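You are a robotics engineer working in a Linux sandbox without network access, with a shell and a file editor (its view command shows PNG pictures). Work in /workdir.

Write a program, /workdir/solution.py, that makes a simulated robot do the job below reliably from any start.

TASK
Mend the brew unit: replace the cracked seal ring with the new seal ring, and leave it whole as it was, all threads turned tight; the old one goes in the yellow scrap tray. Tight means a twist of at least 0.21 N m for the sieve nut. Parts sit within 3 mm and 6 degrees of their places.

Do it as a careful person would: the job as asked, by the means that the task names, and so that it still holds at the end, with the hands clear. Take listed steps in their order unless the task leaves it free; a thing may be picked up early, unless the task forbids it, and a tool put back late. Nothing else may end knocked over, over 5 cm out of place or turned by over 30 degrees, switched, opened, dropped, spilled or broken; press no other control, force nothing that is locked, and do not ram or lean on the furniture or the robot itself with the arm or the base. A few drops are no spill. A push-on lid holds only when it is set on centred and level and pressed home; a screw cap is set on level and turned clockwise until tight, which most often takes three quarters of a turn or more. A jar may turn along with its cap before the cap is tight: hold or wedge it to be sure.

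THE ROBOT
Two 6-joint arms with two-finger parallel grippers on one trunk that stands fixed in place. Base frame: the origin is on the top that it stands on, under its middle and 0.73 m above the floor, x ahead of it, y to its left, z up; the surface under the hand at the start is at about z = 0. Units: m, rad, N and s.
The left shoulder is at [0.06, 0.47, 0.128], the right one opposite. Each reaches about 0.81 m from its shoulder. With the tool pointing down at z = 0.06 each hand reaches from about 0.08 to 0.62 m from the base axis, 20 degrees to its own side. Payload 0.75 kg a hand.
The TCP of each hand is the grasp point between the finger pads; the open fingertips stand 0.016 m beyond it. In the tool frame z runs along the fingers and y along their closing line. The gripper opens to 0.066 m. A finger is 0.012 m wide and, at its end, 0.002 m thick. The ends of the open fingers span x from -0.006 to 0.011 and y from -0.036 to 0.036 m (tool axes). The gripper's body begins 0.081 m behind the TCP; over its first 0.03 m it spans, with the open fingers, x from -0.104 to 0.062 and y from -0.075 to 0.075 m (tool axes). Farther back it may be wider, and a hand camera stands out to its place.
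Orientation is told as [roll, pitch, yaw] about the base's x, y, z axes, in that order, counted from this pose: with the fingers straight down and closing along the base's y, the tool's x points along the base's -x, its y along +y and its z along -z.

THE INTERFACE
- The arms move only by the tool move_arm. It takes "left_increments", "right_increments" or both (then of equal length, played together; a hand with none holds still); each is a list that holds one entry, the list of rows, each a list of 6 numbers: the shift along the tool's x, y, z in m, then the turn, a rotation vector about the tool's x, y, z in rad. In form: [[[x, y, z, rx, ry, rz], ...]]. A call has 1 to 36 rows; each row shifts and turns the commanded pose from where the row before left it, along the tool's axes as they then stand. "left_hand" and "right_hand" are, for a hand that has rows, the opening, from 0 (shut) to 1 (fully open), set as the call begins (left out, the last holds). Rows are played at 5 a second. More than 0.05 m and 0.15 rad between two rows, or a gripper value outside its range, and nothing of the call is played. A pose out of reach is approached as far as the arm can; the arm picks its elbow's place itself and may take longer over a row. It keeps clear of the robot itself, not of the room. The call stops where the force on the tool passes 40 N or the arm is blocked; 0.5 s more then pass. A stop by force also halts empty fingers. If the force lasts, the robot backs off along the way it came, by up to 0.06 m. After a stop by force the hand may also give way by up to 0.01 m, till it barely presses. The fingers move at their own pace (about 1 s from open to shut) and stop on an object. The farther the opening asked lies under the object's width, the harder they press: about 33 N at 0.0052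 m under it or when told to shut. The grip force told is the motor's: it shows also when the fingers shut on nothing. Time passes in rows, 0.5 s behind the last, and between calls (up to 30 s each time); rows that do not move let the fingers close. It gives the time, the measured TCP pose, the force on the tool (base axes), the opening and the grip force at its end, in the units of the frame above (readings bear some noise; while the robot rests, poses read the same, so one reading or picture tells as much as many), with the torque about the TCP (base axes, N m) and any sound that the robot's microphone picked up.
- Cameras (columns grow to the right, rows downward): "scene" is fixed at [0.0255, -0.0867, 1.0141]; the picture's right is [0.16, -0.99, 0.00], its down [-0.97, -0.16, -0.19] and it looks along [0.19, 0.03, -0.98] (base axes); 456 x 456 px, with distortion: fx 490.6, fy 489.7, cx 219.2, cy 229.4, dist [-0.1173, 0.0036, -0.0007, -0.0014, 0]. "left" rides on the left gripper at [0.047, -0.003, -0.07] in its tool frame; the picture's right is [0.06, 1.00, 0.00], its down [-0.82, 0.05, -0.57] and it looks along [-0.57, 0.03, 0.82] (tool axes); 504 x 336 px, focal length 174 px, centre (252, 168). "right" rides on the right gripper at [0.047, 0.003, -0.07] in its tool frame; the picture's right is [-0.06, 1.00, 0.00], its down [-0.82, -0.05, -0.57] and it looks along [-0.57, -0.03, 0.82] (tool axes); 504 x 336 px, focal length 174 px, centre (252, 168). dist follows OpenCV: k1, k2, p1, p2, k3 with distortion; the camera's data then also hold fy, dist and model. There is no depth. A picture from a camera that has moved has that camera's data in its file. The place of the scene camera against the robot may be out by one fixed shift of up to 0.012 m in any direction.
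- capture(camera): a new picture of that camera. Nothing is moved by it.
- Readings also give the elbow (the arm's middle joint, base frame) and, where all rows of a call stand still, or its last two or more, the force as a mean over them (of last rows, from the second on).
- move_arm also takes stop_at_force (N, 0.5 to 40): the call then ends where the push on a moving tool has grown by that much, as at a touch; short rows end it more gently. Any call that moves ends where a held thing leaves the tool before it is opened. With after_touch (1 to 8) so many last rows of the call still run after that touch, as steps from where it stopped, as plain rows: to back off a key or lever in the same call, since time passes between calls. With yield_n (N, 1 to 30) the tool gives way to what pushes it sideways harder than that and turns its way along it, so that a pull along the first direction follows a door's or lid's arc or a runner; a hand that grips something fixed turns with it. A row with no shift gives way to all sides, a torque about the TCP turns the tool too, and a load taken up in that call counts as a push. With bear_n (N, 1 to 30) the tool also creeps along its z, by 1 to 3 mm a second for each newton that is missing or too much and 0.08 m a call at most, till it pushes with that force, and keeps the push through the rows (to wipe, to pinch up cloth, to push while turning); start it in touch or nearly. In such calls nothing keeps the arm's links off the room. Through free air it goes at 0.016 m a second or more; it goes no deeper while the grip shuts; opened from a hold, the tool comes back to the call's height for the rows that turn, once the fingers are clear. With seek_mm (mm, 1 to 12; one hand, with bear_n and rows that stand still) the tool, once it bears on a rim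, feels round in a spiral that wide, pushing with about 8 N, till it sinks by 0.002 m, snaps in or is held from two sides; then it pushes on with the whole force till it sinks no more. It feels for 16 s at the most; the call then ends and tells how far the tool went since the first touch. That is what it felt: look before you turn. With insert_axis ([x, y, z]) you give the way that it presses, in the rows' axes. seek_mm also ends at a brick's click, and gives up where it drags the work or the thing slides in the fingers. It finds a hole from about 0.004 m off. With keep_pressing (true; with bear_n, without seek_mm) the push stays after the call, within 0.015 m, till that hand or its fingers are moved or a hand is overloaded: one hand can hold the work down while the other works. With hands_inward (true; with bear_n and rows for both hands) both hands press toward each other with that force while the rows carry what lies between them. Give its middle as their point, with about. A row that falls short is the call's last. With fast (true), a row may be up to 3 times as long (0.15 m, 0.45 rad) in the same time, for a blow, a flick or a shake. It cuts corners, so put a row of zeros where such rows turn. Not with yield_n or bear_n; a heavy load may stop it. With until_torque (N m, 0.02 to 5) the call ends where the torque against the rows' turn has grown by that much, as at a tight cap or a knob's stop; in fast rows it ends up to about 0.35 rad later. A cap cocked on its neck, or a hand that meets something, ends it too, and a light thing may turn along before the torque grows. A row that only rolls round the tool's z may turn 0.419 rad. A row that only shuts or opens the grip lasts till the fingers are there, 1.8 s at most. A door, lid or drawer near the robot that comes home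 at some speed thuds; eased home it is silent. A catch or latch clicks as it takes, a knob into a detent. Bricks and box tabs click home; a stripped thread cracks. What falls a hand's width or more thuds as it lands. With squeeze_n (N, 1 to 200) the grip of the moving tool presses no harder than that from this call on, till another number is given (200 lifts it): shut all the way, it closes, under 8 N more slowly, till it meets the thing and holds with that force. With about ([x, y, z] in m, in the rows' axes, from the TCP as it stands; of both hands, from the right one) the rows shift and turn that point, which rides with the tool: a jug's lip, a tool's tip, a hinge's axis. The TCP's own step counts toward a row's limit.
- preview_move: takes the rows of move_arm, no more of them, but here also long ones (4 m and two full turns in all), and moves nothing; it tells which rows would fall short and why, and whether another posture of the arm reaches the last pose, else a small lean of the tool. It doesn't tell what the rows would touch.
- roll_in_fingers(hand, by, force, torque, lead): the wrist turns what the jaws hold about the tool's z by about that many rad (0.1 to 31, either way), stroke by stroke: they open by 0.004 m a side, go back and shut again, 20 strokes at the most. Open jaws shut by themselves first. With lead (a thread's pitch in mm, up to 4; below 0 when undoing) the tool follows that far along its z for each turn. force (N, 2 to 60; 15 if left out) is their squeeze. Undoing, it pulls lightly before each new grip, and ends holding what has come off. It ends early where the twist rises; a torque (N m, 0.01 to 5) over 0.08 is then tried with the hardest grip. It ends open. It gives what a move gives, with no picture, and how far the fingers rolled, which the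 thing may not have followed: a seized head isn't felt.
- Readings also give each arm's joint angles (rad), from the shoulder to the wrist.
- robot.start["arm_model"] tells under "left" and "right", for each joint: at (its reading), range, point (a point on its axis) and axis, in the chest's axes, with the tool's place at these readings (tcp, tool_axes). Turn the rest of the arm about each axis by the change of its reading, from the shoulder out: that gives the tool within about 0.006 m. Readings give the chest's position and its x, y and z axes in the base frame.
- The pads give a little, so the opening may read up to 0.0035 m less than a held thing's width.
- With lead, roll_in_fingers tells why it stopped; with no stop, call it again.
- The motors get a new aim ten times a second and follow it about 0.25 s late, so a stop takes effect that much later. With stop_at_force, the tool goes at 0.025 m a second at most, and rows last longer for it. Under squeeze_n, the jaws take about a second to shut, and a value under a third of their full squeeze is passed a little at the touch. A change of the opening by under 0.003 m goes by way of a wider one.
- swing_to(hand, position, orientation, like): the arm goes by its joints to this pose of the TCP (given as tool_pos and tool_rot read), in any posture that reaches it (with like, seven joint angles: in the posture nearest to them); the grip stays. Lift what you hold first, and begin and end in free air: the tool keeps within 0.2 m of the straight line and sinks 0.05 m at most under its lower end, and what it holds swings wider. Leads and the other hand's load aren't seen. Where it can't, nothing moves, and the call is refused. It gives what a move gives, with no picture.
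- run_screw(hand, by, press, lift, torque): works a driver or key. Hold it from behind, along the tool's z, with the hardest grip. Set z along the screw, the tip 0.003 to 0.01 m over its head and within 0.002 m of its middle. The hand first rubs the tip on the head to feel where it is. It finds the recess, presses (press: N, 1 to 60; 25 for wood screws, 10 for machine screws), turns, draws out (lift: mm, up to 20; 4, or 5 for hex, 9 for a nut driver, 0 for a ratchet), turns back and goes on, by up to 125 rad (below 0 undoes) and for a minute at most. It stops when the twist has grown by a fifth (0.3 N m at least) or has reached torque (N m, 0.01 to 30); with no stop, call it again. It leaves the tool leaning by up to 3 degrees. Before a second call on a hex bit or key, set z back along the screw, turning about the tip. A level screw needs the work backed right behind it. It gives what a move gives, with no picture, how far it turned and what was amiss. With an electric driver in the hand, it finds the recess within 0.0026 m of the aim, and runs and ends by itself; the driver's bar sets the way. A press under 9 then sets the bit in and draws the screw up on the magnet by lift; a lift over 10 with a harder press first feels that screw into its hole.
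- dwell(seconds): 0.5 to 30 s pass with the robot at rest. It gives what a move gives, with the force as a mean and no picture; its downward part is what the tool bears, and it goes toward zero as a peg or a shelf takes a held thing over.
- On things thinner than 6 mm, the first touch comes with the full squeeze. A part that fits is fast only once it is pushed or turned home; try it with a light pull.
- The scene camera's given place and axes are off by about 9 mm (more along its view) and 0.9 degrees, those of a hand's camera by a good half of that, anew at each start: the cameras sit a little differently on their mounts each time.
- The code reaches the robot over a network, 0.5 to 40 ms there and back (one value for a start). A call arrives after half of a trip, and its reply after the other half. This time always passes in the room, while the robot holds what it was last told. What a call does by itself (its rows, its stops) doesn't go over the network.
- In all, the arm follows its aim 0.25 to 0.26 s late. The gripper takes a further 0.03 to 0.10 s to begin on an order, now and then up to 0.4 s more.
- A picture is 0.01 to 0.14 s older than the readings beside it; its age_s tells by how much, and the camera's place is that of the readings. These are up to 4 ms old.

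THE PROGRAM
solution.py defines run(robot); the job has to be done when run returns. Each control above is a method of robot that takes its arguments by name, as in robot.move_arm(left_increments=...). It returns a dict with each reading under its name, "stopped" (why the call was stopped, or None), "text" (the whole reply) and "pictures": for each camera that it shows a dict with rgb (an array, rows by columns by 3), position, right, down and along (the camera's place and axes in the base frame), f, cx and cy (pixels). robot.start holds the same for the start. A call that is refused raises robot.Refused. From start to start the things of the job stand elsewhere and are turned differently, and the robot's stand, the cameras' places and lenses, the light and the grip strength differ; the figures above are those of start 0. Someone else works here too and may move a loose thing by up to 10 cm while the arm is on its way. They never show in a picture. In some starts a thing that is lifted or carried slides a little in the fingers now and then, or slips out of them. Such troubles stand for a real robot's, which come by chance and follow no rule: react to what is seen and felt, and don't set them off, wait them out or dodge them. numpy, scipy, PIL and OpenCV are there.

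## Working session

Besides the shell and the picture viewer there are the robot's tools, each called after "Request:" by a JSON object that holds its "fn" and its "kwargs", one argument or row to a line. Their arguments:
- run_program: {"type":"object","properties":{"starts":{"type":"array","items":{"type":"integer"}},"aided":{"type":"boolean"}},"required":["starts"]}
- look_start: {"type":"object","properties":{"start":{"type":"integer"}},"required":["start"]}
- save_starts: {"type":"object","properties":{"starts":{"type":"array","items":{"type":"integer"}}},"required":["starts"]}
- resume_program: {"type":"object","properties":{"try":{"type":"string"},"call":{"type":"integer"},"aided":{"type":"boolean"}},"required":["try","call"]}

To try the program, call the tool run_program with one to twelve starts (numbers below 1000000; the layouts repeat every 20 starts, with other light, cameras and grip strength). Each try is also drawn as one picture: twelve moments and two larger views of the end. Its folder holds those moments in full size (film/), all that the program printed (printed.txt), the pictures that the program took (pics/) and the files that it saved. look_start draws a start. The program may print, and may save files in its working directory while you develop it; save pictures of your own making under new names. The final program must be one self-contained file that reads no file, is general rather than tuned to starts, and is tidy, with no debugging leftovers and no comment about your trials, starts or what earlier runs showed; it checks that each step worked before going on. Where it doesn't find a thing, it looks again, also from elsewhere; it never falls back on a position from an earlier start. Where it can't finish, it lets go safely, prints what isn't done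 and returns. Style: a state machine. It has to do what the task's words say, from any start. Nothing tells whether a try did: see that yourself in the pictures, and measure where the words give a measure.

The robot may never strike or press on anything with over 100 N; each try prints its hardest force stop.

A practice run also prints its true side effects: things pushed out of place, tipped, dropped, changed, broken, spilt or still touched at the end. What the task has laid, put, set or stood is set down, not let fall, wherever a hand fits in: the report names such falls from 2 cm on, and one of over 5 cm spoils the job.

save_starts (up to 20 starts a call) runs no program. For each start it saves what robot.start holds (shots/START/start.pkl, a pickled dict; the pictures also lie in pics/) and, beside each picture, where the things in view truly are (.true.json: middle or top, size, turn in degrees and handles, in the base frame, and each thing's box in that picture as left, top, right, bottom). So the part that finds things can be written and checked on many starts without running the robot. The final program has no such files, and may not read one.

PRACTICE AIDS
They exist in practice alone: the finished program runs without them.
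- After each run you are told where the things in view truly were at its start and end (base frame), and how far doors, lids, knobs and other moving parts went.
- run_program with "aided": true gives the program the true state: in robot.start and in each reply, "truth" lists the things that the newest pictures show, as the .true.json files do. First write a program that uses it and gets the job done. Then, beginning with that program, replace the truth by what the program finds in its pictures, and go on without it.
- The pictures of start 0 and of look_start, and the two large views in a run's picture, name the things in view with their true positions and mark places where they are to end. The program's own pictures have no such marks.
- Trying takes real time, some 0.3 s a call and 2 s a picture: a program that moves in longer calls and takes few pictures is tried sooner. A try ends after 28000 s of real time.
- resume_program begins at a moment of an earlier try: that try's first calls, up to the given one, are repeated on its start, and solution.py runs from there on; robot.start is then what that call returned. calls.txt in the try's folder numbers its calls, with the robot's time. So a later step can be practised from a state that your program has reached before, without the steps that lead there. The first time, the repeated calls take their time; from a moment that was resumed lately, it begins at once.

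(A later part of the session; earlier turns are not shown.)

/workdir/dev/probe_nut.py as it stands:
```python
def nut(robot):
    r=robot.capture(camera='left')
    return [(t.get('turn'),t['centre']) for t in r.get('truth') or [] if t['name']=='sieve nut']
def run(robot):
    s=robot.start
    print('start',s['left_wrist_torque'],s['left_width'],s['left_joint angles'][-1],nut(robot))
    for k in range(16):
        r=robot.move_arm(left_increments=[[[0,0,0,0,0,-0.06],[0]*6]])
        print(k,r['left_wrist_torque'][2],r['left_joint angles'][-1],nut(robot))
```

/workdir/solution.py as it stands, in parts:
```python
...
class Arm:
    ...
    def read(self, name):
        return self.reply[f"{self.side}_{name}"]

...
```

Request:
{"fn": "run_program", "kwargs": {
  "starts": [132,133,134,135,136,137,138,139,140,141]
}}

```text
start 132: the program ran to its end; ended at 529 s after 307 calls; force stops 0; side effects: none; picture: runs/053_start132/film.png
truly, at the start (base frame, m): new seal ring middle [0.194, 0.011, 0.004], turned -10.0 degrees; shower sieve middle [0.31, 0.14, 0.105], turned -90.0 degrees; sieve nut middle [0.31, 0.14, 0.118], turned -90.0 degrees; cracked seal ring middle [0.31, 0.14, 0.096], turned -90.0 degrees; yellow scrap tray top [0.319, -0.083, 0.004], turned -93.0 degrees; scrap tray middle [0.319, -0.083, 0.013], turned -93.0 degrees; leaflet middle [0.597, 0.141, 0.133], turned -85.0 degrees
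truly, at the end (base frame, m): new seal ring middle [0.309, 0.14, 0.096], turned 1.0 degrees; shower sieve middle [0.31, 0.141, 0.105], turned -96.0 degrees; sieve nut middle [0.31, 0.14, 0.118], turned 6.0 degrees; cracked seal ring middle [0.318, -0.085, 0.008], turned -94.0 degrees; yellow scrap tray top [0.319, -0.083, 0.004], turned -93.0 degrees; scrap tray middle [0.319, -0.083, 0.013], turned -93.0 degrees
start_nut: the nut is not in the hand
The brew unit is mended.

start 133: the program ran to its end; ended at 507 s after 284 calls; force stops 0; side effects: none; picture: runs/053_start133/film.png
truly, at the start (base frame, m): new seal ring middle [0.047, -0.145, 0.004], turned -160.0 degrees; shower sieve middle [0.21, 0.04, 0.105], turned -90.0 degrees; sieve nut middle [0.21, 0.04, 0.118], turned -90.0 degrees; cracked seal ring middle [0.21, 0.04, 0.096], turned -90.0 degrees; yellow scrap tray top [0.254, -0.231, 0.004], turned -97.0 degrees; scrap tray middle [0.254, -0.231, 0.013], turned -97.0 degrees; leaflet middle [0.463, -0.09, 0.133], turned -92.0 degrees
truly, at the end (base frame, m): new seal ring middle [0.21, 0.041, 0.096], turned -113.0 degrees; shower sieve middle [0.21, 0.04, 0.105], turned 126.0 degrees; sieve nut middle [0.21, 0.04, 0.118], turned 19.0 degrees; cracked seal ring middle [0.254, -0.234, 0.008], turned -92.0 degrees; yellow scrap tray top [0.254, -0.231, 0.004], turned -97.0 degrees; scrap tray middle [0.254, -0.231, 0.013], turned -97.0 degrees; leaflet middle [0.463, -0.09, 0.133], turned -92.0 degrees; notepad middle [0.47, 0.47, 0.004], turned -83.0 degrees
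The brew unit is mended.

start 134: the program ran to its end; ended at 476 s after 262 calls; force stops 0; side effects: none; picture: runs/053_start134/film.png
truly, at the start (base frame, m): new seal ring middle [0.128, -0.017, 0.004], turned 4.0 degrees; shower sieve middle [0.31, 0.14, 0.105], turned -90.0 degrees; sieve nut middle [0.31, 0.14, 0.118], turned -90.0 degrees; cracked seal ring middle [0.31, 0.14, 0.096], turned -90.0 degrees; yellow scrap tray top [0.377, -0.127, 0.004], turned -101.0 degrees; scrap tray middle [0.377, -0.127, 0.013], turned -101.0 degrees; leaflet middle [0.618, 0.135, 0.133], turned -97.0 degrees
truly, at the end (base frame, m): new seal ring middle [0.31, 0.141, 0.096], turned 12.0 degrees; shower sieve middle [0.309, 0.14, 0.105], turned -90.0 degrees; sieve nut middle [0.31, 0.14, 0.118], turned 6.0 degrees; cracked seal ring middle [0.376, -0.126, 0.008], turned 100.0 degrees; yellow scrap tray top [0.376, -0.127, 0.004], turned -101.0 degrees; scrap tray middle [0.376, -0.127, 0.013], turned -101.0 degrees
The brew unit is mended.

start 135: the program ran to its end; ended at 522 s after 296 calls; force stops 0; side effects: none; picture: runs/053_start135/film.png
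truly, at the start (base frame, m): new seal ring middle [0.124, -0.066, 0.004], turned 78.0 degrees; shower sieve middle [0.26, 0.14, 0.105], turned -90.0 degrees; sieve nut middle [0.26, 0.14, 0.118], turned -90.0 degrees; cracked seal ring middle [0.26, 0.14, 0.096], turned -90.0 degrees; yellow scrap tray top [0.225, -0.215, 0.004], turned -122.0 degrees; leaflet middle [0.517, 0.1, 0.133], turned -92.0 degrees; scrap tray middle [0.225, -0.215, 0.013], turned -122.0 degrees
truly, at the end (base frame, m): new seal ring middle [0.26, 0.14, 0.096], turned 104.0 degrees; shower sieve middle [0.259, 0.14, 0.105], turned -91.0 degrees; sieve nut middle [0.26, 0.14, 0.118], turned 6.0 degrees; cracked seal ring middle [0.225, -0.217, 0.008], turned -97.0 degrees; yellow scrap tray top [0.225, -0.215, 0.004], turned -122.0 degrees; scrap tray middle [0.225, -0.215, 0.013], turned -122.0 degrees; leaflet middle [0.517, 0.1, 0.133], turned -92.0 degrees
scrap_old_ring: the cracked ring is not in the hand
The brew unit is mended.

start 136: the program ran to its end; ended at 467 s after 260 calls; force stops 0; side effects: none; picture: runs/053_start136/film.png
truly, at the start (base frame, m): new seal ring middle [0.179, -0.128, 0.004], turned 125.0 degrees; shower sieve middle [0.26, 0.14, 0.105], turned -90.0 degrees; sieve nut middle [0.26, 0.14, 0.118], turned -90.0 degrees; cracked seal ring middle [0.26, 0.14, 0.096], turned -90.0 degrees; yellow scrap tray top [0.347, -0.2, 0.004], turned -71.0 degrees; leaflet middle [0.532, 0.147, 0.133], turned -81.0 degrees; scrap tray middle [0.347, -0.2, 0.013], turned -71.0 degrees
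truly, at the end (base frame, m): new seal ring middle [0.26, 0.14, 0.096], turned -172.0 degrees; shower sieve middle [0.26, 0.141, 0.105], turned -90.0 degrees; sieve nut middle [0.26, 0.14, 0.118], turned 13.0 degrees; cracked seal ring middle [0.347, -0.204, 0.008], turned -89.0 degrees; yellow scrap tray top [0.348, -0.204, 0.004], turned -72.0 degrees; scrap tray middle [0.348, -0.204, 0.013], turned -72.0 degrees; leaflet middle [0.532, 0.147, 0.133], turned -81.0 degrees
The brew unit is mended.

start 137: the program ran to its end; ended at 496 s after 287 calls; force stops 0; side effects: none; picture: runs/053_start137/film.png
truly, at the start (base frame, m): new seal ring middle [0.163, -0.195, 0.004], turned -9.0 degrees; shower sieve middle [0.26, 0.14, 0.105], turned -90.0 degrees; sieve nut middle [0.26, 0.14, 0.118], turned -90.0 degrees; cracked seal ring middle [0.26, 0.14, 0.096], turned -90.0 degrees; yellow scrap tray top [0.314, -0.144, 0.004], turned -126.0 degrees; scrap tray middle [0.314, -0.144, 0.013], turned -126.0 degrees; leaflet middle [0.554, 0.033, 0.133], turned -83.0 degrees
truly, at the end (base frame, m): new seal ring middle [0.26, 0.14, 0.096], turned -9.0 degrees; shower sieve middle [0.26, 0.141, 0.105], turned -101.0 degrees; sieve nut middle [0.26, 0.14, 0.118], turned 13.0 degrees; cracked seal ring middle [0.313, -0.147, 0.008], turned -107.0 degrees; yellow scrap tray top [0.314, -0.144, 0.004], turned -126.0 degrees; scrap tray middle [0.314, -0.144, 0.013], turned -126.0 degrees
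The brew unit is mended.

start 138: the program ran to its end; ended at 476 s after 270 calls; force stops 0; side effects: none; picture: runs/053_start138/film.png
truly, at the start (base frame, m): new seal ring middle [0.244, -0.11, 0.004], turned -13.0 degrees; shower sieve middle [0.31, 0.14, 0.105], turned -90.0 degrees; sieve nut middle [0.31, 0.14, 0.118], turned -90.0 degrees; cracked seal ring middle [0.31, 0.14, 0.096], turned -90.0 degrees; yellow scrap tray top [0.385, -0.185, 0.004], turned -70.0 degrees; scrap tray middle [0.385, -0.185, 0.013], turned -70.0 degrees; leaflet middle [0.542, 0.164, 0.133], turned -73.0 degrees
truly, at the end (base frame, m): new seal ring middle [0.31, 0.14, 0.096], turned 32.0 degrees; shower sieve middle [0.31, 0.14, 0.105], turned -89.0 degrees; sieve nut middle [0.31, 0.14, 0.118], turned 5.0 degrees; cracked seal ring middle [0.383, -0.183, 0.008], turned -82.0 degrees; yellow scrap tray top [0.385, -0.185, 0.004], turned -70.0 degrees; scrap tray middle [0.385, -0.185, 0.013], turned -70.0 degrees; leaflet middle [0.542, 0.164, 0.133], turned -73.0 degrees
The brew unit is mended.

start 139: the program ran to its end; ended at 522 s after 301 calls; force stops 0; side effects: none; picture: runs/053_start139/film.png
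truly, at the start (base frame, m): new seal ring middle [0.036, -0.111, 0.004], turned -168.0 degrees; shower sieve middle [0.21, 0.04, 0.105], turned -90.0 degrees; sieve nut middle [0.21, 0.04, 0.118], turned -90.0 degrees; cracked seal ring middle [0.21, 0.04, 0.096], turned -90.0 degrees; yellow scrap tray top [0.324, -0.221, 0.004], turned -74.0 degrees; scrap tray middle [0.324, -0.221, 0.013], turned -74.0 degrees; leaflet middle [0.524, 0.022, 0.133], turned -87.0 degrees
truly, at the end (base frame, m): new seal ring middle [0.21, 0.04, 0.096], turned -124.0 degrees; shower sieve middle [0.211, 0.04, 0.105], turned 104.0 degrees; sieve nut middle [0.21, 0.04, 0.118], turned 23.0 degrees; cracked seal ring middle [0.323, -0.222, 0.008], turned -92.0 degrees; yellow scrap tray top [0.324, -0.22, 0.004], turned -74.0 degrees; scrap tray middle [0.324, -0.22, 0.013], turned -74.0 degrees; notepad middle [0.47, 0.47, 0.004], turned -83.0 degrees
The brew unit is mended.

start 140: the program ran to its end; ended at 508 s after 298 calls; force stops 0; side effects: none; picture: runs/053_start140/film.png
truly, at the start (base frame, m): new seal ring middle [0.178, -0.146, 0.004], turned 31.0 degrees; shower sieve middle [0.26, 0.09, 0.105], turned -90.0 degrees; sieve nut middle [0.26, 0.09, 0.118], turned -90.0 degrees; cracked seal ring middle [0.26, 0.09, 0.096], turned -90.0 degrees; yellow scrap tray top [0.299, -0.226, 0.004], turned -71.0 degrees; scrap tray middle [0.299, -0.226, 0.013], turned -71.0 degrees; leaflet middle [0.547, 0.077, 0.133], turned -86.0 degrees
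truly, at the end (base frame, m): new seal ring middle [0.26, 0.091, 0.096], turned 31.0 degrees; shower sieve middle [0.26, 0.091, 0.105], turned -90.0 degrees; sieve nut middle [0.26, 0.09, 0.118], turned 22.0 degrees; cracked seal ring middle [0.298, -0.228, 0.008], turned -89.0 degrees; yellow scrap tray top [0.299, -0.226, 0.004], turned -71.0 degrees; scrap tray middle [0.299, -0.226, 0.013], turned -71.0 degrees; leaflet middle [0.547, 0.077, 0.133], turned -86.0 degrees
The brew unit is mended.

start 141: the program ran to its end; ended at 538 s after 301 calls; force stops 0; side effects: none; picture: runs/053_start141/film.png
truly, at the start (base frame, m): new seal ring middle [0.056, -0.171, 0.004], turned -69.0 degrees; shower sieve middle [0.21, 0.14, 0.105], turned -90.0 degrees; sieve nut middle [0.21, 0.14, 0.118], turned -90.0 degrees; cracked seal ring middle [0.21, 0.14, 0.096], turned -90.0 degrees; yellow scrap tray top [0.288, -0.131, 0.004], turned -83.0 degrees; scrap tray middle [0.288, -0.131, 0.013], turned -83.0 degrees; leaflet middle [0.503, 0.07, 0.133], turned -96.0 degrees
truly, at the end (base frame, m): new seal ring middle [0.21, 0.14, 0.096], turned -56.0 degrees; shower sieve middle [0.21, 0.141, 0.105], turned -108.0 degrees; sieve nut middle [0.21, 0.14, 0.118], turned 13.0 degrees; cracked seal ring middle [0.288, -0.132, 0.008], turned -103.0 degrees; yellow scrap tray top [0.288, -0.131, 0.004], turned -83.0 degrees; scrap tray middle [0.288, -0.131, 0.013], turned -83.0 degrees; leaflet middle [0.503, 0.07, 0.133], turned -96.0 degrees
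start_nut: the nut is not in the hand
The brew unit is mended.
```

```bash
cd /workdir; tail -16 runs/053_start139/calls.txt; cp dev/probe_nut.py solution.py
```

```text
286 504.2 s move_arm
287 505.1 s move_arm
288 506.1 s move_arm
289 507.0 s move_arm
290 507.9 s move_arm
291 508.8 s move_arm
292 509.8 s move_arm
293 510.7 s move_arm
294 511.6 s move_arm
295 512.9 s move_arm
296 514.2 s move_arm
297 516.5 s move_arm
298 516.5 s capture
299 521.1 s move_arm
300 521.1 s capture
301 521.6 s capture
```

Request:
{"fn": "resume_program", "kwargs": {
  "try": "051_start128",
  "call": 272,
  "aided": true
}}

```text
start 128: the program ran to its end; ended at 501 s after 33 calls; force stops 0; side effects: brew nut is still touched; picture: runs/054_start128/film.png
truly, at the start (base frame, m): new seal ring middle [0.16, -0.091, 0.004], turned -34.0 degrees; shower sieve middle [0.31, 0.14, 0.105], turned -90.0 degrees; sieve nut middle [0.31, 0.14, 0.118], turned -90.0 degrees; cracked seal ring middle [0.31, 0.14, 0.096], turned -90.0 degrees; yellow scrap tray top [0.398, -0.08, 0.004], turned -89.0 degrees; scrap tray middle [0.398, -0.08, 0.013], turned -89.0 degrees; leaflet middle [0.641, 0.208, 0.133], turned -87.0 degrees
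truly, at the end (base frame, m): new seal ring middle [0.31, 0.14, 0.096], turned -34.0 degrees; shower sieve middle [0.31, 0.141, 0.105], turned -99.0 degrees; sieve nut middle [0.31, 0.14, 0.118], turned 60.0 degrees; cracked seal ring middle [0.398, -0.082, 0.008], turned -88.0 degrees; yellow scrap tray top [0.398, -0.079, 0.004], turned -89.0 degrees; scrap tray middle [0.398, -0.079, 0.013], turned -89.0 degrees; leaflet middle [0.641, 0.208, 0.133], turned -87.0 degrees
start [0.11, 0.26, 0.36] 0.0255 0.518 [(None, [0.31, 0.14, 0.118])]
0 -0.11 0.518 [(None, [0.31, 0.14, 0.118])]
1 -0.28 0.567 [(None, [0.31, 0.14, 0.118])]
2 -0.19 0.637 [(None, [0.31, 0.14, 0.118])]
3 -0.18 0.7 [(None, [0.31, 0.14, 0.118])]
4 -0.12 0.757 [(None, [0.31, 0.14, 0.118])]
5 -0.14 0.827 [(None, [0.31, 0.14, 0.118])]
6 -0.09 0.887 [(None, [0.31, 0.14, 0.118])]
7 -0.09 0.949 [(None, [0.31, 0.14, 0.118])]
8 -0.06 1.009 [(None, [0.31, 0.14, 0.118])]
9 -0.01 1.072 [(None, [0.31, 0.14, 0.118])]
10 -0.05 1.129 [(None, [0.31, 0.14, 0.118])]
11 -0.02 1.19 [(None, [0.31, 0.14, 0.118])]
12 -0.07 1.253 [(None, [0.31, 0.14, 0.118])]
13 -0.01 1.316 [(None, [0.31, 0.14, 0.118])]
14 -0.04 1.372 [(None, [0.31, 0.14, 0.118])]
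15 -0.07 1.433 [(None, [0.31, 0.14, 0.118])]
```

Request:
{"fn": "resume_program", "kwargs": {
  "try": "053_start139",
  "call": 294,
  "aided": true
}}

```text
start 139: the program ran to its end; ended at 527 s after 33 calls; force stops 0; side effects: brew nut is still touched; picture: runs/055_start139/film.png
truly, at the start (base frame, m): new seal ring middle [0.036, -0.111, 0.004], turned -168.0 degrees; shower sieve middle [0.21, 0.04, 0.105], turned -90.0 degrees; sieve nut middle [0.21, 0.04, 0.118], turned -90.0 degrees; cracked seal ring middle [0.21, 0.04, 0.096], turned -90.0 degrees; yellow scrap tray top [0.324, -0.221, 0.004], turned -74.0 degrees; scrap tray middle [0.324, -0.221, 0.013], turned -74.0 degrees; leaflet middle [0.524, 0.022, 0.133], turned -87.0 degrees
truly, at the end (base frame, m): new seal ring middle [0.21, 0.04, 0.096], turned -124.0 degrees; shower sieve middle [0.211, 0.04, 0.105], turned 104.0 degrees; sieve nut middle [0.21, 0.04, 0.118], turned 70.0 degrees; cracked seal ring middle [0.323, -0.222, 0.008], turned -92.0 degrees; yellow scrap tray top [0.324, -0.22, 0.004], turned -74.0 degrees; scrap tray middle [0.324, -0.22, 0.013], turned -74.0 degrees; leaflet middle [0.524, 0.022, 0.133], turned -87.0 degrees
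start [-0.2, -0.13, 0.41] 0.0257 0.365 [(None, [0.21, 0.04, 0.118])]
0 -0.12 0.363 [(None, [0.21, 0.04, 0.118])]
1 -0.29 0.407 [(None, [0.21, 0.04, 0.118])]
2 -0.3 0.459 [(None, [0.21, 0.04, 0.118])]
3 -0.21 0.525 [(None, [0.21, 0.04, 0.118])]
4 -0.28 0.593 [(None, [0.21, 0.04, 0.118])]
5 -0.15 0.654 [(None, [0.21, 0.04, 0.118])]
6 -0.13 0.719 [(None, [0.21, 0.04, 0.118])]
7 -0.15 0.782 [(None, [0.21, 0.04, 0.118])]
8 -0.11 0.848 [(None, [0.21, 0.04, 0.118])]
9 -0.11 0.904 [(None, [0.21, 0.04, 0.118])]
10 -0.1 0.962 [(None, [0.21, 0.04, 0.118])]
11 -0.07 1.028 [(None, [0.21, 0.04, 0.118])]
12 -0.07 1.087 [(None, [0.21, 0.04, 0.118])]
13 -0.09 1.15 [(None, [0.21, 0.04, 0.118])]
14 -0.06 1.21 [(None, [0.21, 0.04, 0.118])]
15 -0.07 1.271 [(None, [0.21, 0.04, 0.118])]
```

```bash
cd /workdir; cp dev/keep/solution_051.py solution.py; md5sum solution.py
```

```text
ea147a78eab51e4333abc231dc5a4357  solution.py
```

View /workdir/runs/053_start135/film.png

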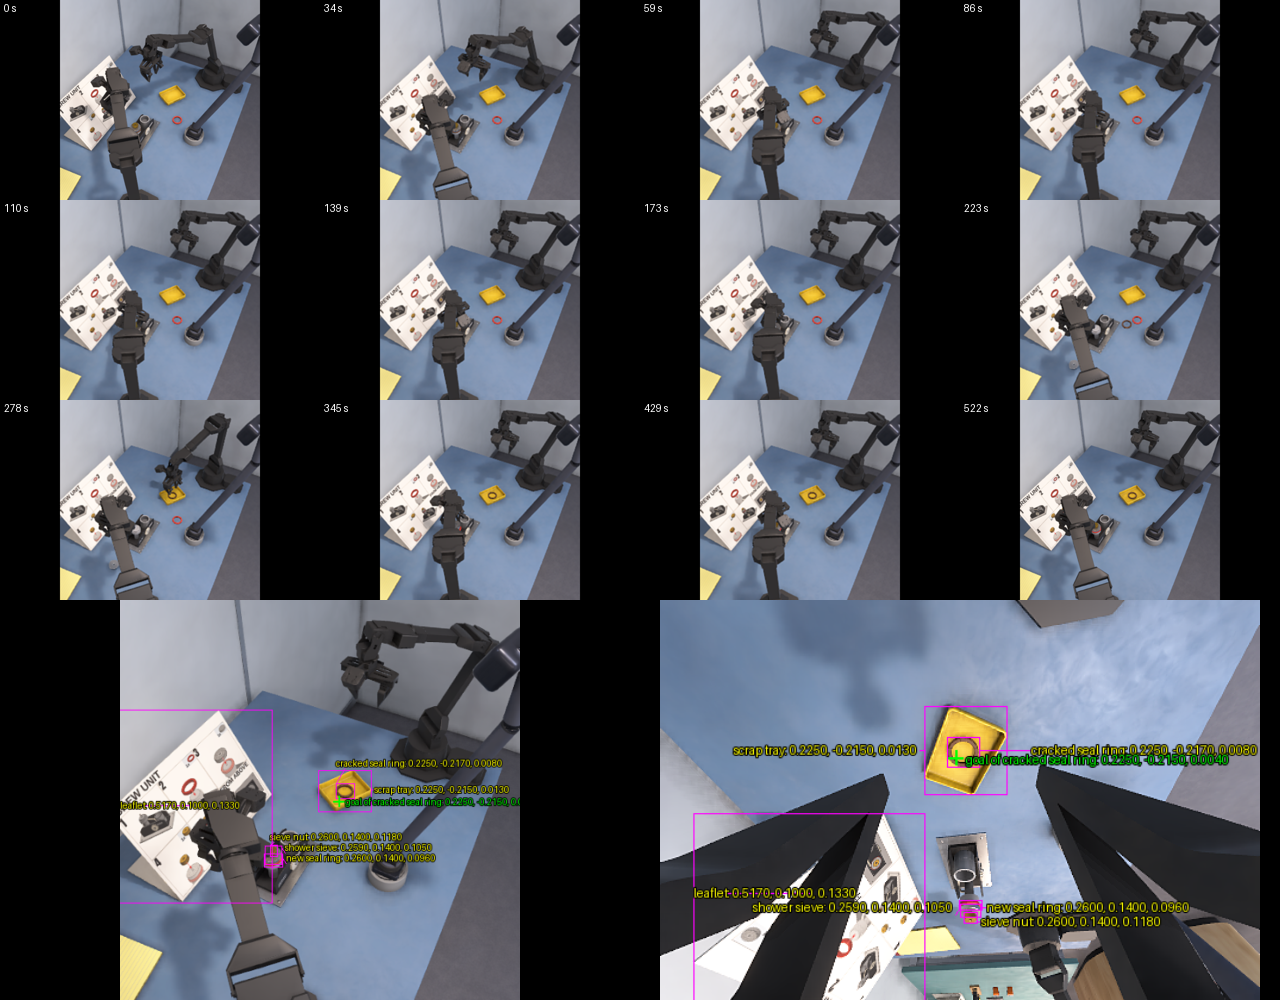

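```bash
cd /workdir; md5sum solution.py; grep -nE "open\(|pickle|truth|note\(|sys\.|import |print\(|imwrite|TODO|start [0-9]|trial" solution.py; python3 - <<'E'
import ast,re,collections
s=open('/workdir/solution.py').read(); t=ast.parse(s)
names=[n.name for n in ast.walk(t) if isinstance(n,(ast.FunctionDef,ast.ClassDef))]
names+=[x.id for n in t.body if isinstance(n,ast.Assign) for tg in n.targets for x in ast.walk(tg) if isinstance(x,ast.Name)]
c=collections.Counter(re.findall(r'\w+',s)); print('unused:',[n for n in names if c[n]<2])
E
```

```text
ea147a78eab51e4333abc231dc5a4357  solution.py
9:import collections
10:import functools
11:import itertools
13:import cv2
14:import numpy as np
15:from scipy.ndimage import maximum_filter1d
16:from scipy.optimize import least_squares
17:from scipy.spatial.transform import Rotation
1469:                print(f"{state.__name__}: {mishap}")
1691:        print("The brew unit is mended.")
1714:        print("Not done:", "; ".join(step for step, done in steps.items() if not done))
unused: []
```

Request:
{"fn": "run_program", "kwargs": {
  "starts": [142,143,144,145,146,147,148,149,150,151]
}}

```text
start 142: the program ran to its end; ended at 482 s after 274 calls; force stops 0; side effects: none; picture: runs/056_start142/film.png
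truly, at the start (base frame, m): new seal ring middle [0.211, -0.063, 0.004], turned -75.0 degrees; shower sieve middle [0.31, 0.14, 0.105], turned -90.0 degrees; sieve nut middle [0.31, 0.14, 0.118], turned -90.0 degrees; cracked seal ring middle [0.31, 0.14, 0.096], turned -90.0 degrees; yellow scrap tray top [0.406, -0.112, 0.004], turned -101.0 degrees; scrap tray middle [0.406, -0.112, 0.013], turned -101.0 degrees; leaflet middle [0.614, 0.04, 0.133], turned -82.0 degrees
truly, at the end (base frame, m): new seal ring middle [0.31, 0.14, 0.096], turned -82.0 degrees; shower sieve middle [0.309, 0.141, 0.105], turned -175.0 degrees; sieve nut middle [0.31, 0.14, 0.118], turned 7.0 degrees; cracked seal ring middle [0.403, -0.116, 0.008], turned -79.0 degrees; yellow scrap tray top [0.406, -0.112, 0.004], turned -101.0 degrees; scrap tray middle [0.406, -0.112, 0.013], turned -101.0 degrees
park_sieve: the sieve is not in the hand
The brew unit is mended.

start 143: the program ran to its end; ended at 501 s after 291 calls; force stops 0; side effects: none; picture: runs/056_start143/film.png
truly, at the start (base frame, m): new seal ring middle [0.16, -0.044, 0.004], turned 22.0 degrees; shower sieve middle [0.31, 0.09, 0.105], turned -90.0 degrees; sieve nut middle [0.31, 0.09, 0.118], turned -90.0 degrees; cracked seal ring middle [0.31, 0.09, 0.096], turned -90.0 degrees; yellow scrap tray top [0.323, -0.271, 0.004], turned -78.0 degrees; scrap tray middle [0.323, -0.271, 0.013], turned -78.0 degrees; leaflet middle [0.611, 0.132, 0.133], turned -96.0 degrees
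truly, at the end (base frame, m): new seal ring middle [0.311, 0.09, 0.096], turned 23.0 degrees; shower sieve middle [0.309, 0.09, 0.105], turned -97.0 degrees; sieve nut middle [0.31, 0.09, 0.118], turned -54.0 degrees; cracked seal ring middle [0.324, -0.27, 0.008], turned -98.0 degrees; yellow scrap tray top [0.323, -0.271, 0.004], turned -78.0 degrees; scrap tray middle [0.323, -0.271, 0.013], turned -78.0 degrees
park_sieve: the sieve is not in the hand
The brew unit is mended.

start 144: the program ran to its end; ended at 498 s after 286 calls; force stops 0; side effects: none; picture: runs/056_start144/film.png
truly, at the start (base frame, m): new seal ring middle [0.158, -0.167, 0.004], turned 19.0 degrees; shower sieve middle [0.31, 0.14, 0.105], turned -90.0 degrees; sieve nut middle [0.31, 0.14, 0.118], turned -90.0 degrees; cracked seal ring middle [0.31, 0.14, 0.096], turned -90.0 degrees; yellow scrap tray top [0.379, -0.155, 0.004], turned -69.0 degrees; leaflet middle [0.574, 0.194, 0.133], turned -105.0 degrees; scrap tray middle [0.379, -0.155, 0.013], turned -69.0 degrees
truly, at the end (base frame, m): new seal ring middle [0.31, 0.14, 0.096], turned 18.0 degrees; shower sieve middle [0.31, 0.141, 0.105], turned -84.0 degrees; sieve nut middle [0.31, 0.14, 0.118], turned 11.0 degrees; cracked seal ring middle [0.381, -0.156, 0.008], turned -88.0 degrees; yellow scrap tray top [0.379, -0.155, 0.004], turned -69.0 degrees; scrap tray middle [0.379, -0.155, 0.013], turned -69.0 degrees; leaflet middle [0.574, 0.194, 0.133], turned -105.0 degrees
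The brew unit is mended.

start 145: the program ran to its end; ended at 492 s after 272 calls; force stops 0; side effects: none; picture: runs/056_start145/film.png
truly, at the start (base frame, m): new seal ring middle [0.026, -0.26, 0.004], turned -112.0 degrees; shower sieve middle [0.16, 0.09, 0.105], turned -90.0 degrees; sieve nut middle [0.16, 0.09, 0.118], turned -90.0 degrees; cracked seal ring middle [0.16, 0.09, 0.096], turned -90.0 degrees; yellow scrap tray top [0.211, -0.247, 0.004], turned -87.0 degrees; notepad middle [0.42, 0.52, 0.004], turned -83.0 degrees; scrap tray middle [0.211, -0.247, 0.013], turned -87.0 degrees; leaflet middle [0.35, 0.158, 0.133], turned -86.0 degrees
truly, at the end (base frame, m): new seal ring middle [0.161, 0.09, 0.096], turned -160.0 degrees; shower sieve middle [0.16, 0.09, 0.105], turned -84.0 degrees; sieve nut middle [0.16, 0.09, 0.118], turned 29.0 degrees; cracked seal ring middle [0.211, -0.251, 0.008], turned -114.0 degrees; yellow scrap tray top [0.211, -0.247, 0.004], turned -87.0 degrees; leaflet middle [0.35, 0.158, 0.133], turned -86.0 degrees; scrap tray middle [0.211, -0.247, 0.013], turned -87.0 degrees; notepad middle [0.42, 0.52, 0.004], turned -83.0 degrees
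The brew unit is mended.

start 146: the program ran to its end; ended at 488 s after 266 calls; force stops 0; side effects: none; picture: runs/056_start146/film.png
truly, at the start (base frame, m): new seal ring middle [0.118, 0.15, 0.004], turned -132.0 degrees; shower sieve middle [0.21, 0.09, 0.105], turned -90.0 degrees; sieve nut middle [0.21, 0.09, 0.118], turned -90.0 degrees; cracked seal ring middle [0.21, 0.09, 0.096], turned -90.0 degrees; yellow scrap tray top [0.097, -0.171, 0.004], turned -53.0 degrees; leaflet middle [0.447, 0.122, 0.133], turned -74.0 degrees; scrap tray middle [0.097, -0.171, 0.013], turned -53.0 degrees
truly, at the end (base frame, m): new seal ring middle [0.21, 0.09, 0.096], turned 78.0 degrees; shower sieve middle [0.21, 0.09, 0.105], turned -84.0 degrees; sieve nut middle [0.21, 0.09, 0.118], turned 17.0 degrees; cracked seal ring middle [0.095, -0.173, 0.008], turned -69.0 degrees; yellow scrap tray top [0.097, -0.171, 0.004], turned -53.0 degrees; scrap tray middle [0.097, -0.171, 0.013], turned -53.0 degrees; leaflet middle [0.447, 0.122, 0.133], turned -74.0 degrees; notepad middle [0.47, 0.52, 0.004], turned -83.0 degrees
The brew unit is mended.

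start 147: the program ran to its end; ended at 500 s after 282 calls; force stops 0; side effects: none; picture: runs/056_start147/film.png
truly, at the start (base frame, m): new seal ring middle [0.138, 0.153, 0.004], turned 7.0 degrees; shower sieve middle [0.26, 0.14, 0.105], turned -90.0 degrees; sieve nut middle [0.26, 0.14, 0.118], turned -90.0 degrees; cracked seal ring middle [0.26, 0.14, 0.096], turned -90.0 degrees; yellow scrap tray top [0.367, -0.182, 0.004], turned -62.0 degrees; leaflet middle [0.46, 0.184, 0.133], turned -96.0 degrees; scrap tray middle [0.367, -0.182, 0.013], turned -62.0 degrees
truly, at the end (base frame, m): new seal ring middle [0.26, 0.14, 0.096], turned -168.0 degrees; shower sieve middle [0.26, 0.14, 0.105], turned -86.0 degrees; sieve nut middle [0.26, 0.14, 0.118], turned 0.0 degrees; cracked seal ring middle [0.367, -0.181, 0.008], turned -85.0 degrees; yellow scrap tray top [0.367, -0.182, 0.004], turned -62.0 degrees; leaflet middle [0.46, 0.184, 0.133], turned -96.0 degrees; scrap tray middle [0.367, -0.182, 0.013], turned -62.0 degrees
The brew unit is mended.

start 148: the program ran to its end; ended at 468 s after 271 calls; force stops 0; side effects: none; picture: runs/056_start148/film.png
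truly, at the start (base frame, m): new seal ring middle [0.16, -0.091, 0.004], turned -34.0 degrees; shower sieve middle [0.31, 0.14, 0.105], turned -90.0 degrees; sieve nut middle [0.31, 0.14, 0.118], turned -90.0 degrees; cracked seal ring middle [0.31, 0.14, 0.096], turned -90.0 degrees; yellow scrap tray top [0.398, -0.08, 0.004], turned -89.0 degrees; scrap tray middle [0.398, -0.08, 0.013], turned -89.0 degrees; leaflet middle [0.641, 0.208, 0.133], turned -87.0 degrees
truly, at the end (base frame, m): new seal ring middle [0.31, 0.14, 0.096], turned -34.0 degrees; shower sieve middle [0.31, 0.14, 0.105], turned -90.0 degrees; sieve nut middle [0.31, 0.14, 0.118], turned 12.0 degrees; cracked seal ring middle [0.395, -0.08, 0.008], turned -168.0 degrees; yellow scrap tray top [0.398, -0.08, 0.004], turned -89.0 degrees; scrap tray middle [0.398, -0.08, 0.013], turned -89.0 degrees
The brew unit is mended.

start 149: the program ran to its end; ended at 481 s after 263 calls; force stops 0; side effects: none; picture: runs/056_start149/film.png
truly, at the start (base frame, m): new seal ring middle [0.123, -0.057, 0.004], turned 64.0 degrees; shower sieve middle [0.21, 0.14, 0.105], turned -90.0 degrees; sieve nut middle [0.21, 0.14, 0.118], turned -90.0 degrees; cracked seal ring middle [0.21, 0.14, 0.096], turned -90.0 degrees; yellow scrap tray top [0.324, -0.118, 0.004], turned -5.0 degrees; leaflet middle [0.447, 0.176, 0.133], turned -90.0 degrees; scrap tray middle [0.324, -0.118, 0.013], turned -5.0 degrees; notepad middle [0.47, 0.57, 0.004], turned -83.0 degrees
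truly, at the end (base frame, m): new seal ring middle [0.21, 0.14, 0.096], turned 57.0 degrees; shower sieve middle [0.209, 0.14, 0.105], turned -84.0 degrees; sieve nut middle [0.21, 0.14, 0.118], turned 11.0 degrees; cracked seal ring middle [0.326, -0.12, 0.008], turned -15.0 degrees; yellow scrap tray top [0.324, -0.118, 0.004], turned -5.0 degrees; leaflet middle [0.447, 0.176, 0.133], turned -90.0 degrees; scrap tray middle [0.324, -0.118, 0.013], turned -5.0 degrees
The brew unit is mended.

start 150: the program ran to its end; ended at 487 s after 269 calls; force stops 0; side effects: none; picture: runs/056_start150/film.png
truly, at the start (base frame, m): new seal ring middle [0.141, -0.158, 0.004], turned 25.0 degrees; shower sieve middle [0.21, 0.09, 0.105], turned -90.0 degrees; sieve nut middle [0.21, 0.09, 0.118], turned -90.0 degrees; cracked seal ring middle [0.21, 0.09, 0.096], turned -90.0 degrees; yellow scrap tray top [0.268, -0.225, 0.004], turned -109.0 degrees; leaflet middle [0.46, 0.01, 0.133], turned -88.0 degrees; scrap tray middle [0.268, -0.225, 0.013], turned -109.0 degrees
truly, at the end (base frame, m): new seal ring middle [0.21, 0.089, 0.096], turned 22.0 degrees; shower sieve middle [0.21, 0.09, 0.105], turned -84.0 degrees; sieve nut middle [0.21, 0.09, 0.118], turned 21.0 degrees; cracked seal ring middle [0.267, -0.23, 0.008], turned -88.0 degrees; yellow scrap tray top [0.267, -0.228, 0.004], turned -109.0 degrees; scrap tray middle [0.267, -0.228, 0.013], turned -109.0 degrees; notepad middle [0.47, 0.52, 0.004], turned -83.0 degrees; leaflet middle [0.46, 0.01, 0.133], turned -88.0 degrees
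The brew unit is mended.

start 151: the program ran to its end; ended at 493 s after 281 calls; force stops 0; side effects: none; picture: runs/056_start151/film.png
truly, at the start (base frame, m): new seal ring middle [0.218, -0.059, 0.004], turned -147.0 degrees; shower sieve middle [0.31, 0.14, 0.105], turned -90.0 degrees; sieve nut middle [0.31, 0.14, 0.118], turned -90.0 degrees; cracked seal ring middle [0.31, 0.14, 0.096], turned -90.0 degrees; yellow scrap tray top [0.418, -0.157, 0.004], turned -93.0 degrees; leaflet middle [0.562, 0.146, 0.133], turned -86.0 degrees; scrap tray middle [0.418, -0.157, 0.013], turned -93.0 degrees
truly, at the end (base frame, m): new seal ring middle [0.31, 0.14, 0.096], turned -166.0 degrees; shower sieve middle [0.309, 0.14, 0.105], turned -83.0 degrees; sieve nut middle [0.31, 0.14, 0.118], turned 7.0 degrees; cracked seal ring middle [0.418, -0.158, 0.008], turned -89.0 degrees; yellow scrap tray top [0.418, -0.157, 0.004], turned -93.0 degrees; scrap tray middle [0.418, -0.157, 0.013], turned -93.0 degrees; leaflet middle [0.562, 0.146, 0.133], turned -86.0 degrees
The brew unit is mended.
```

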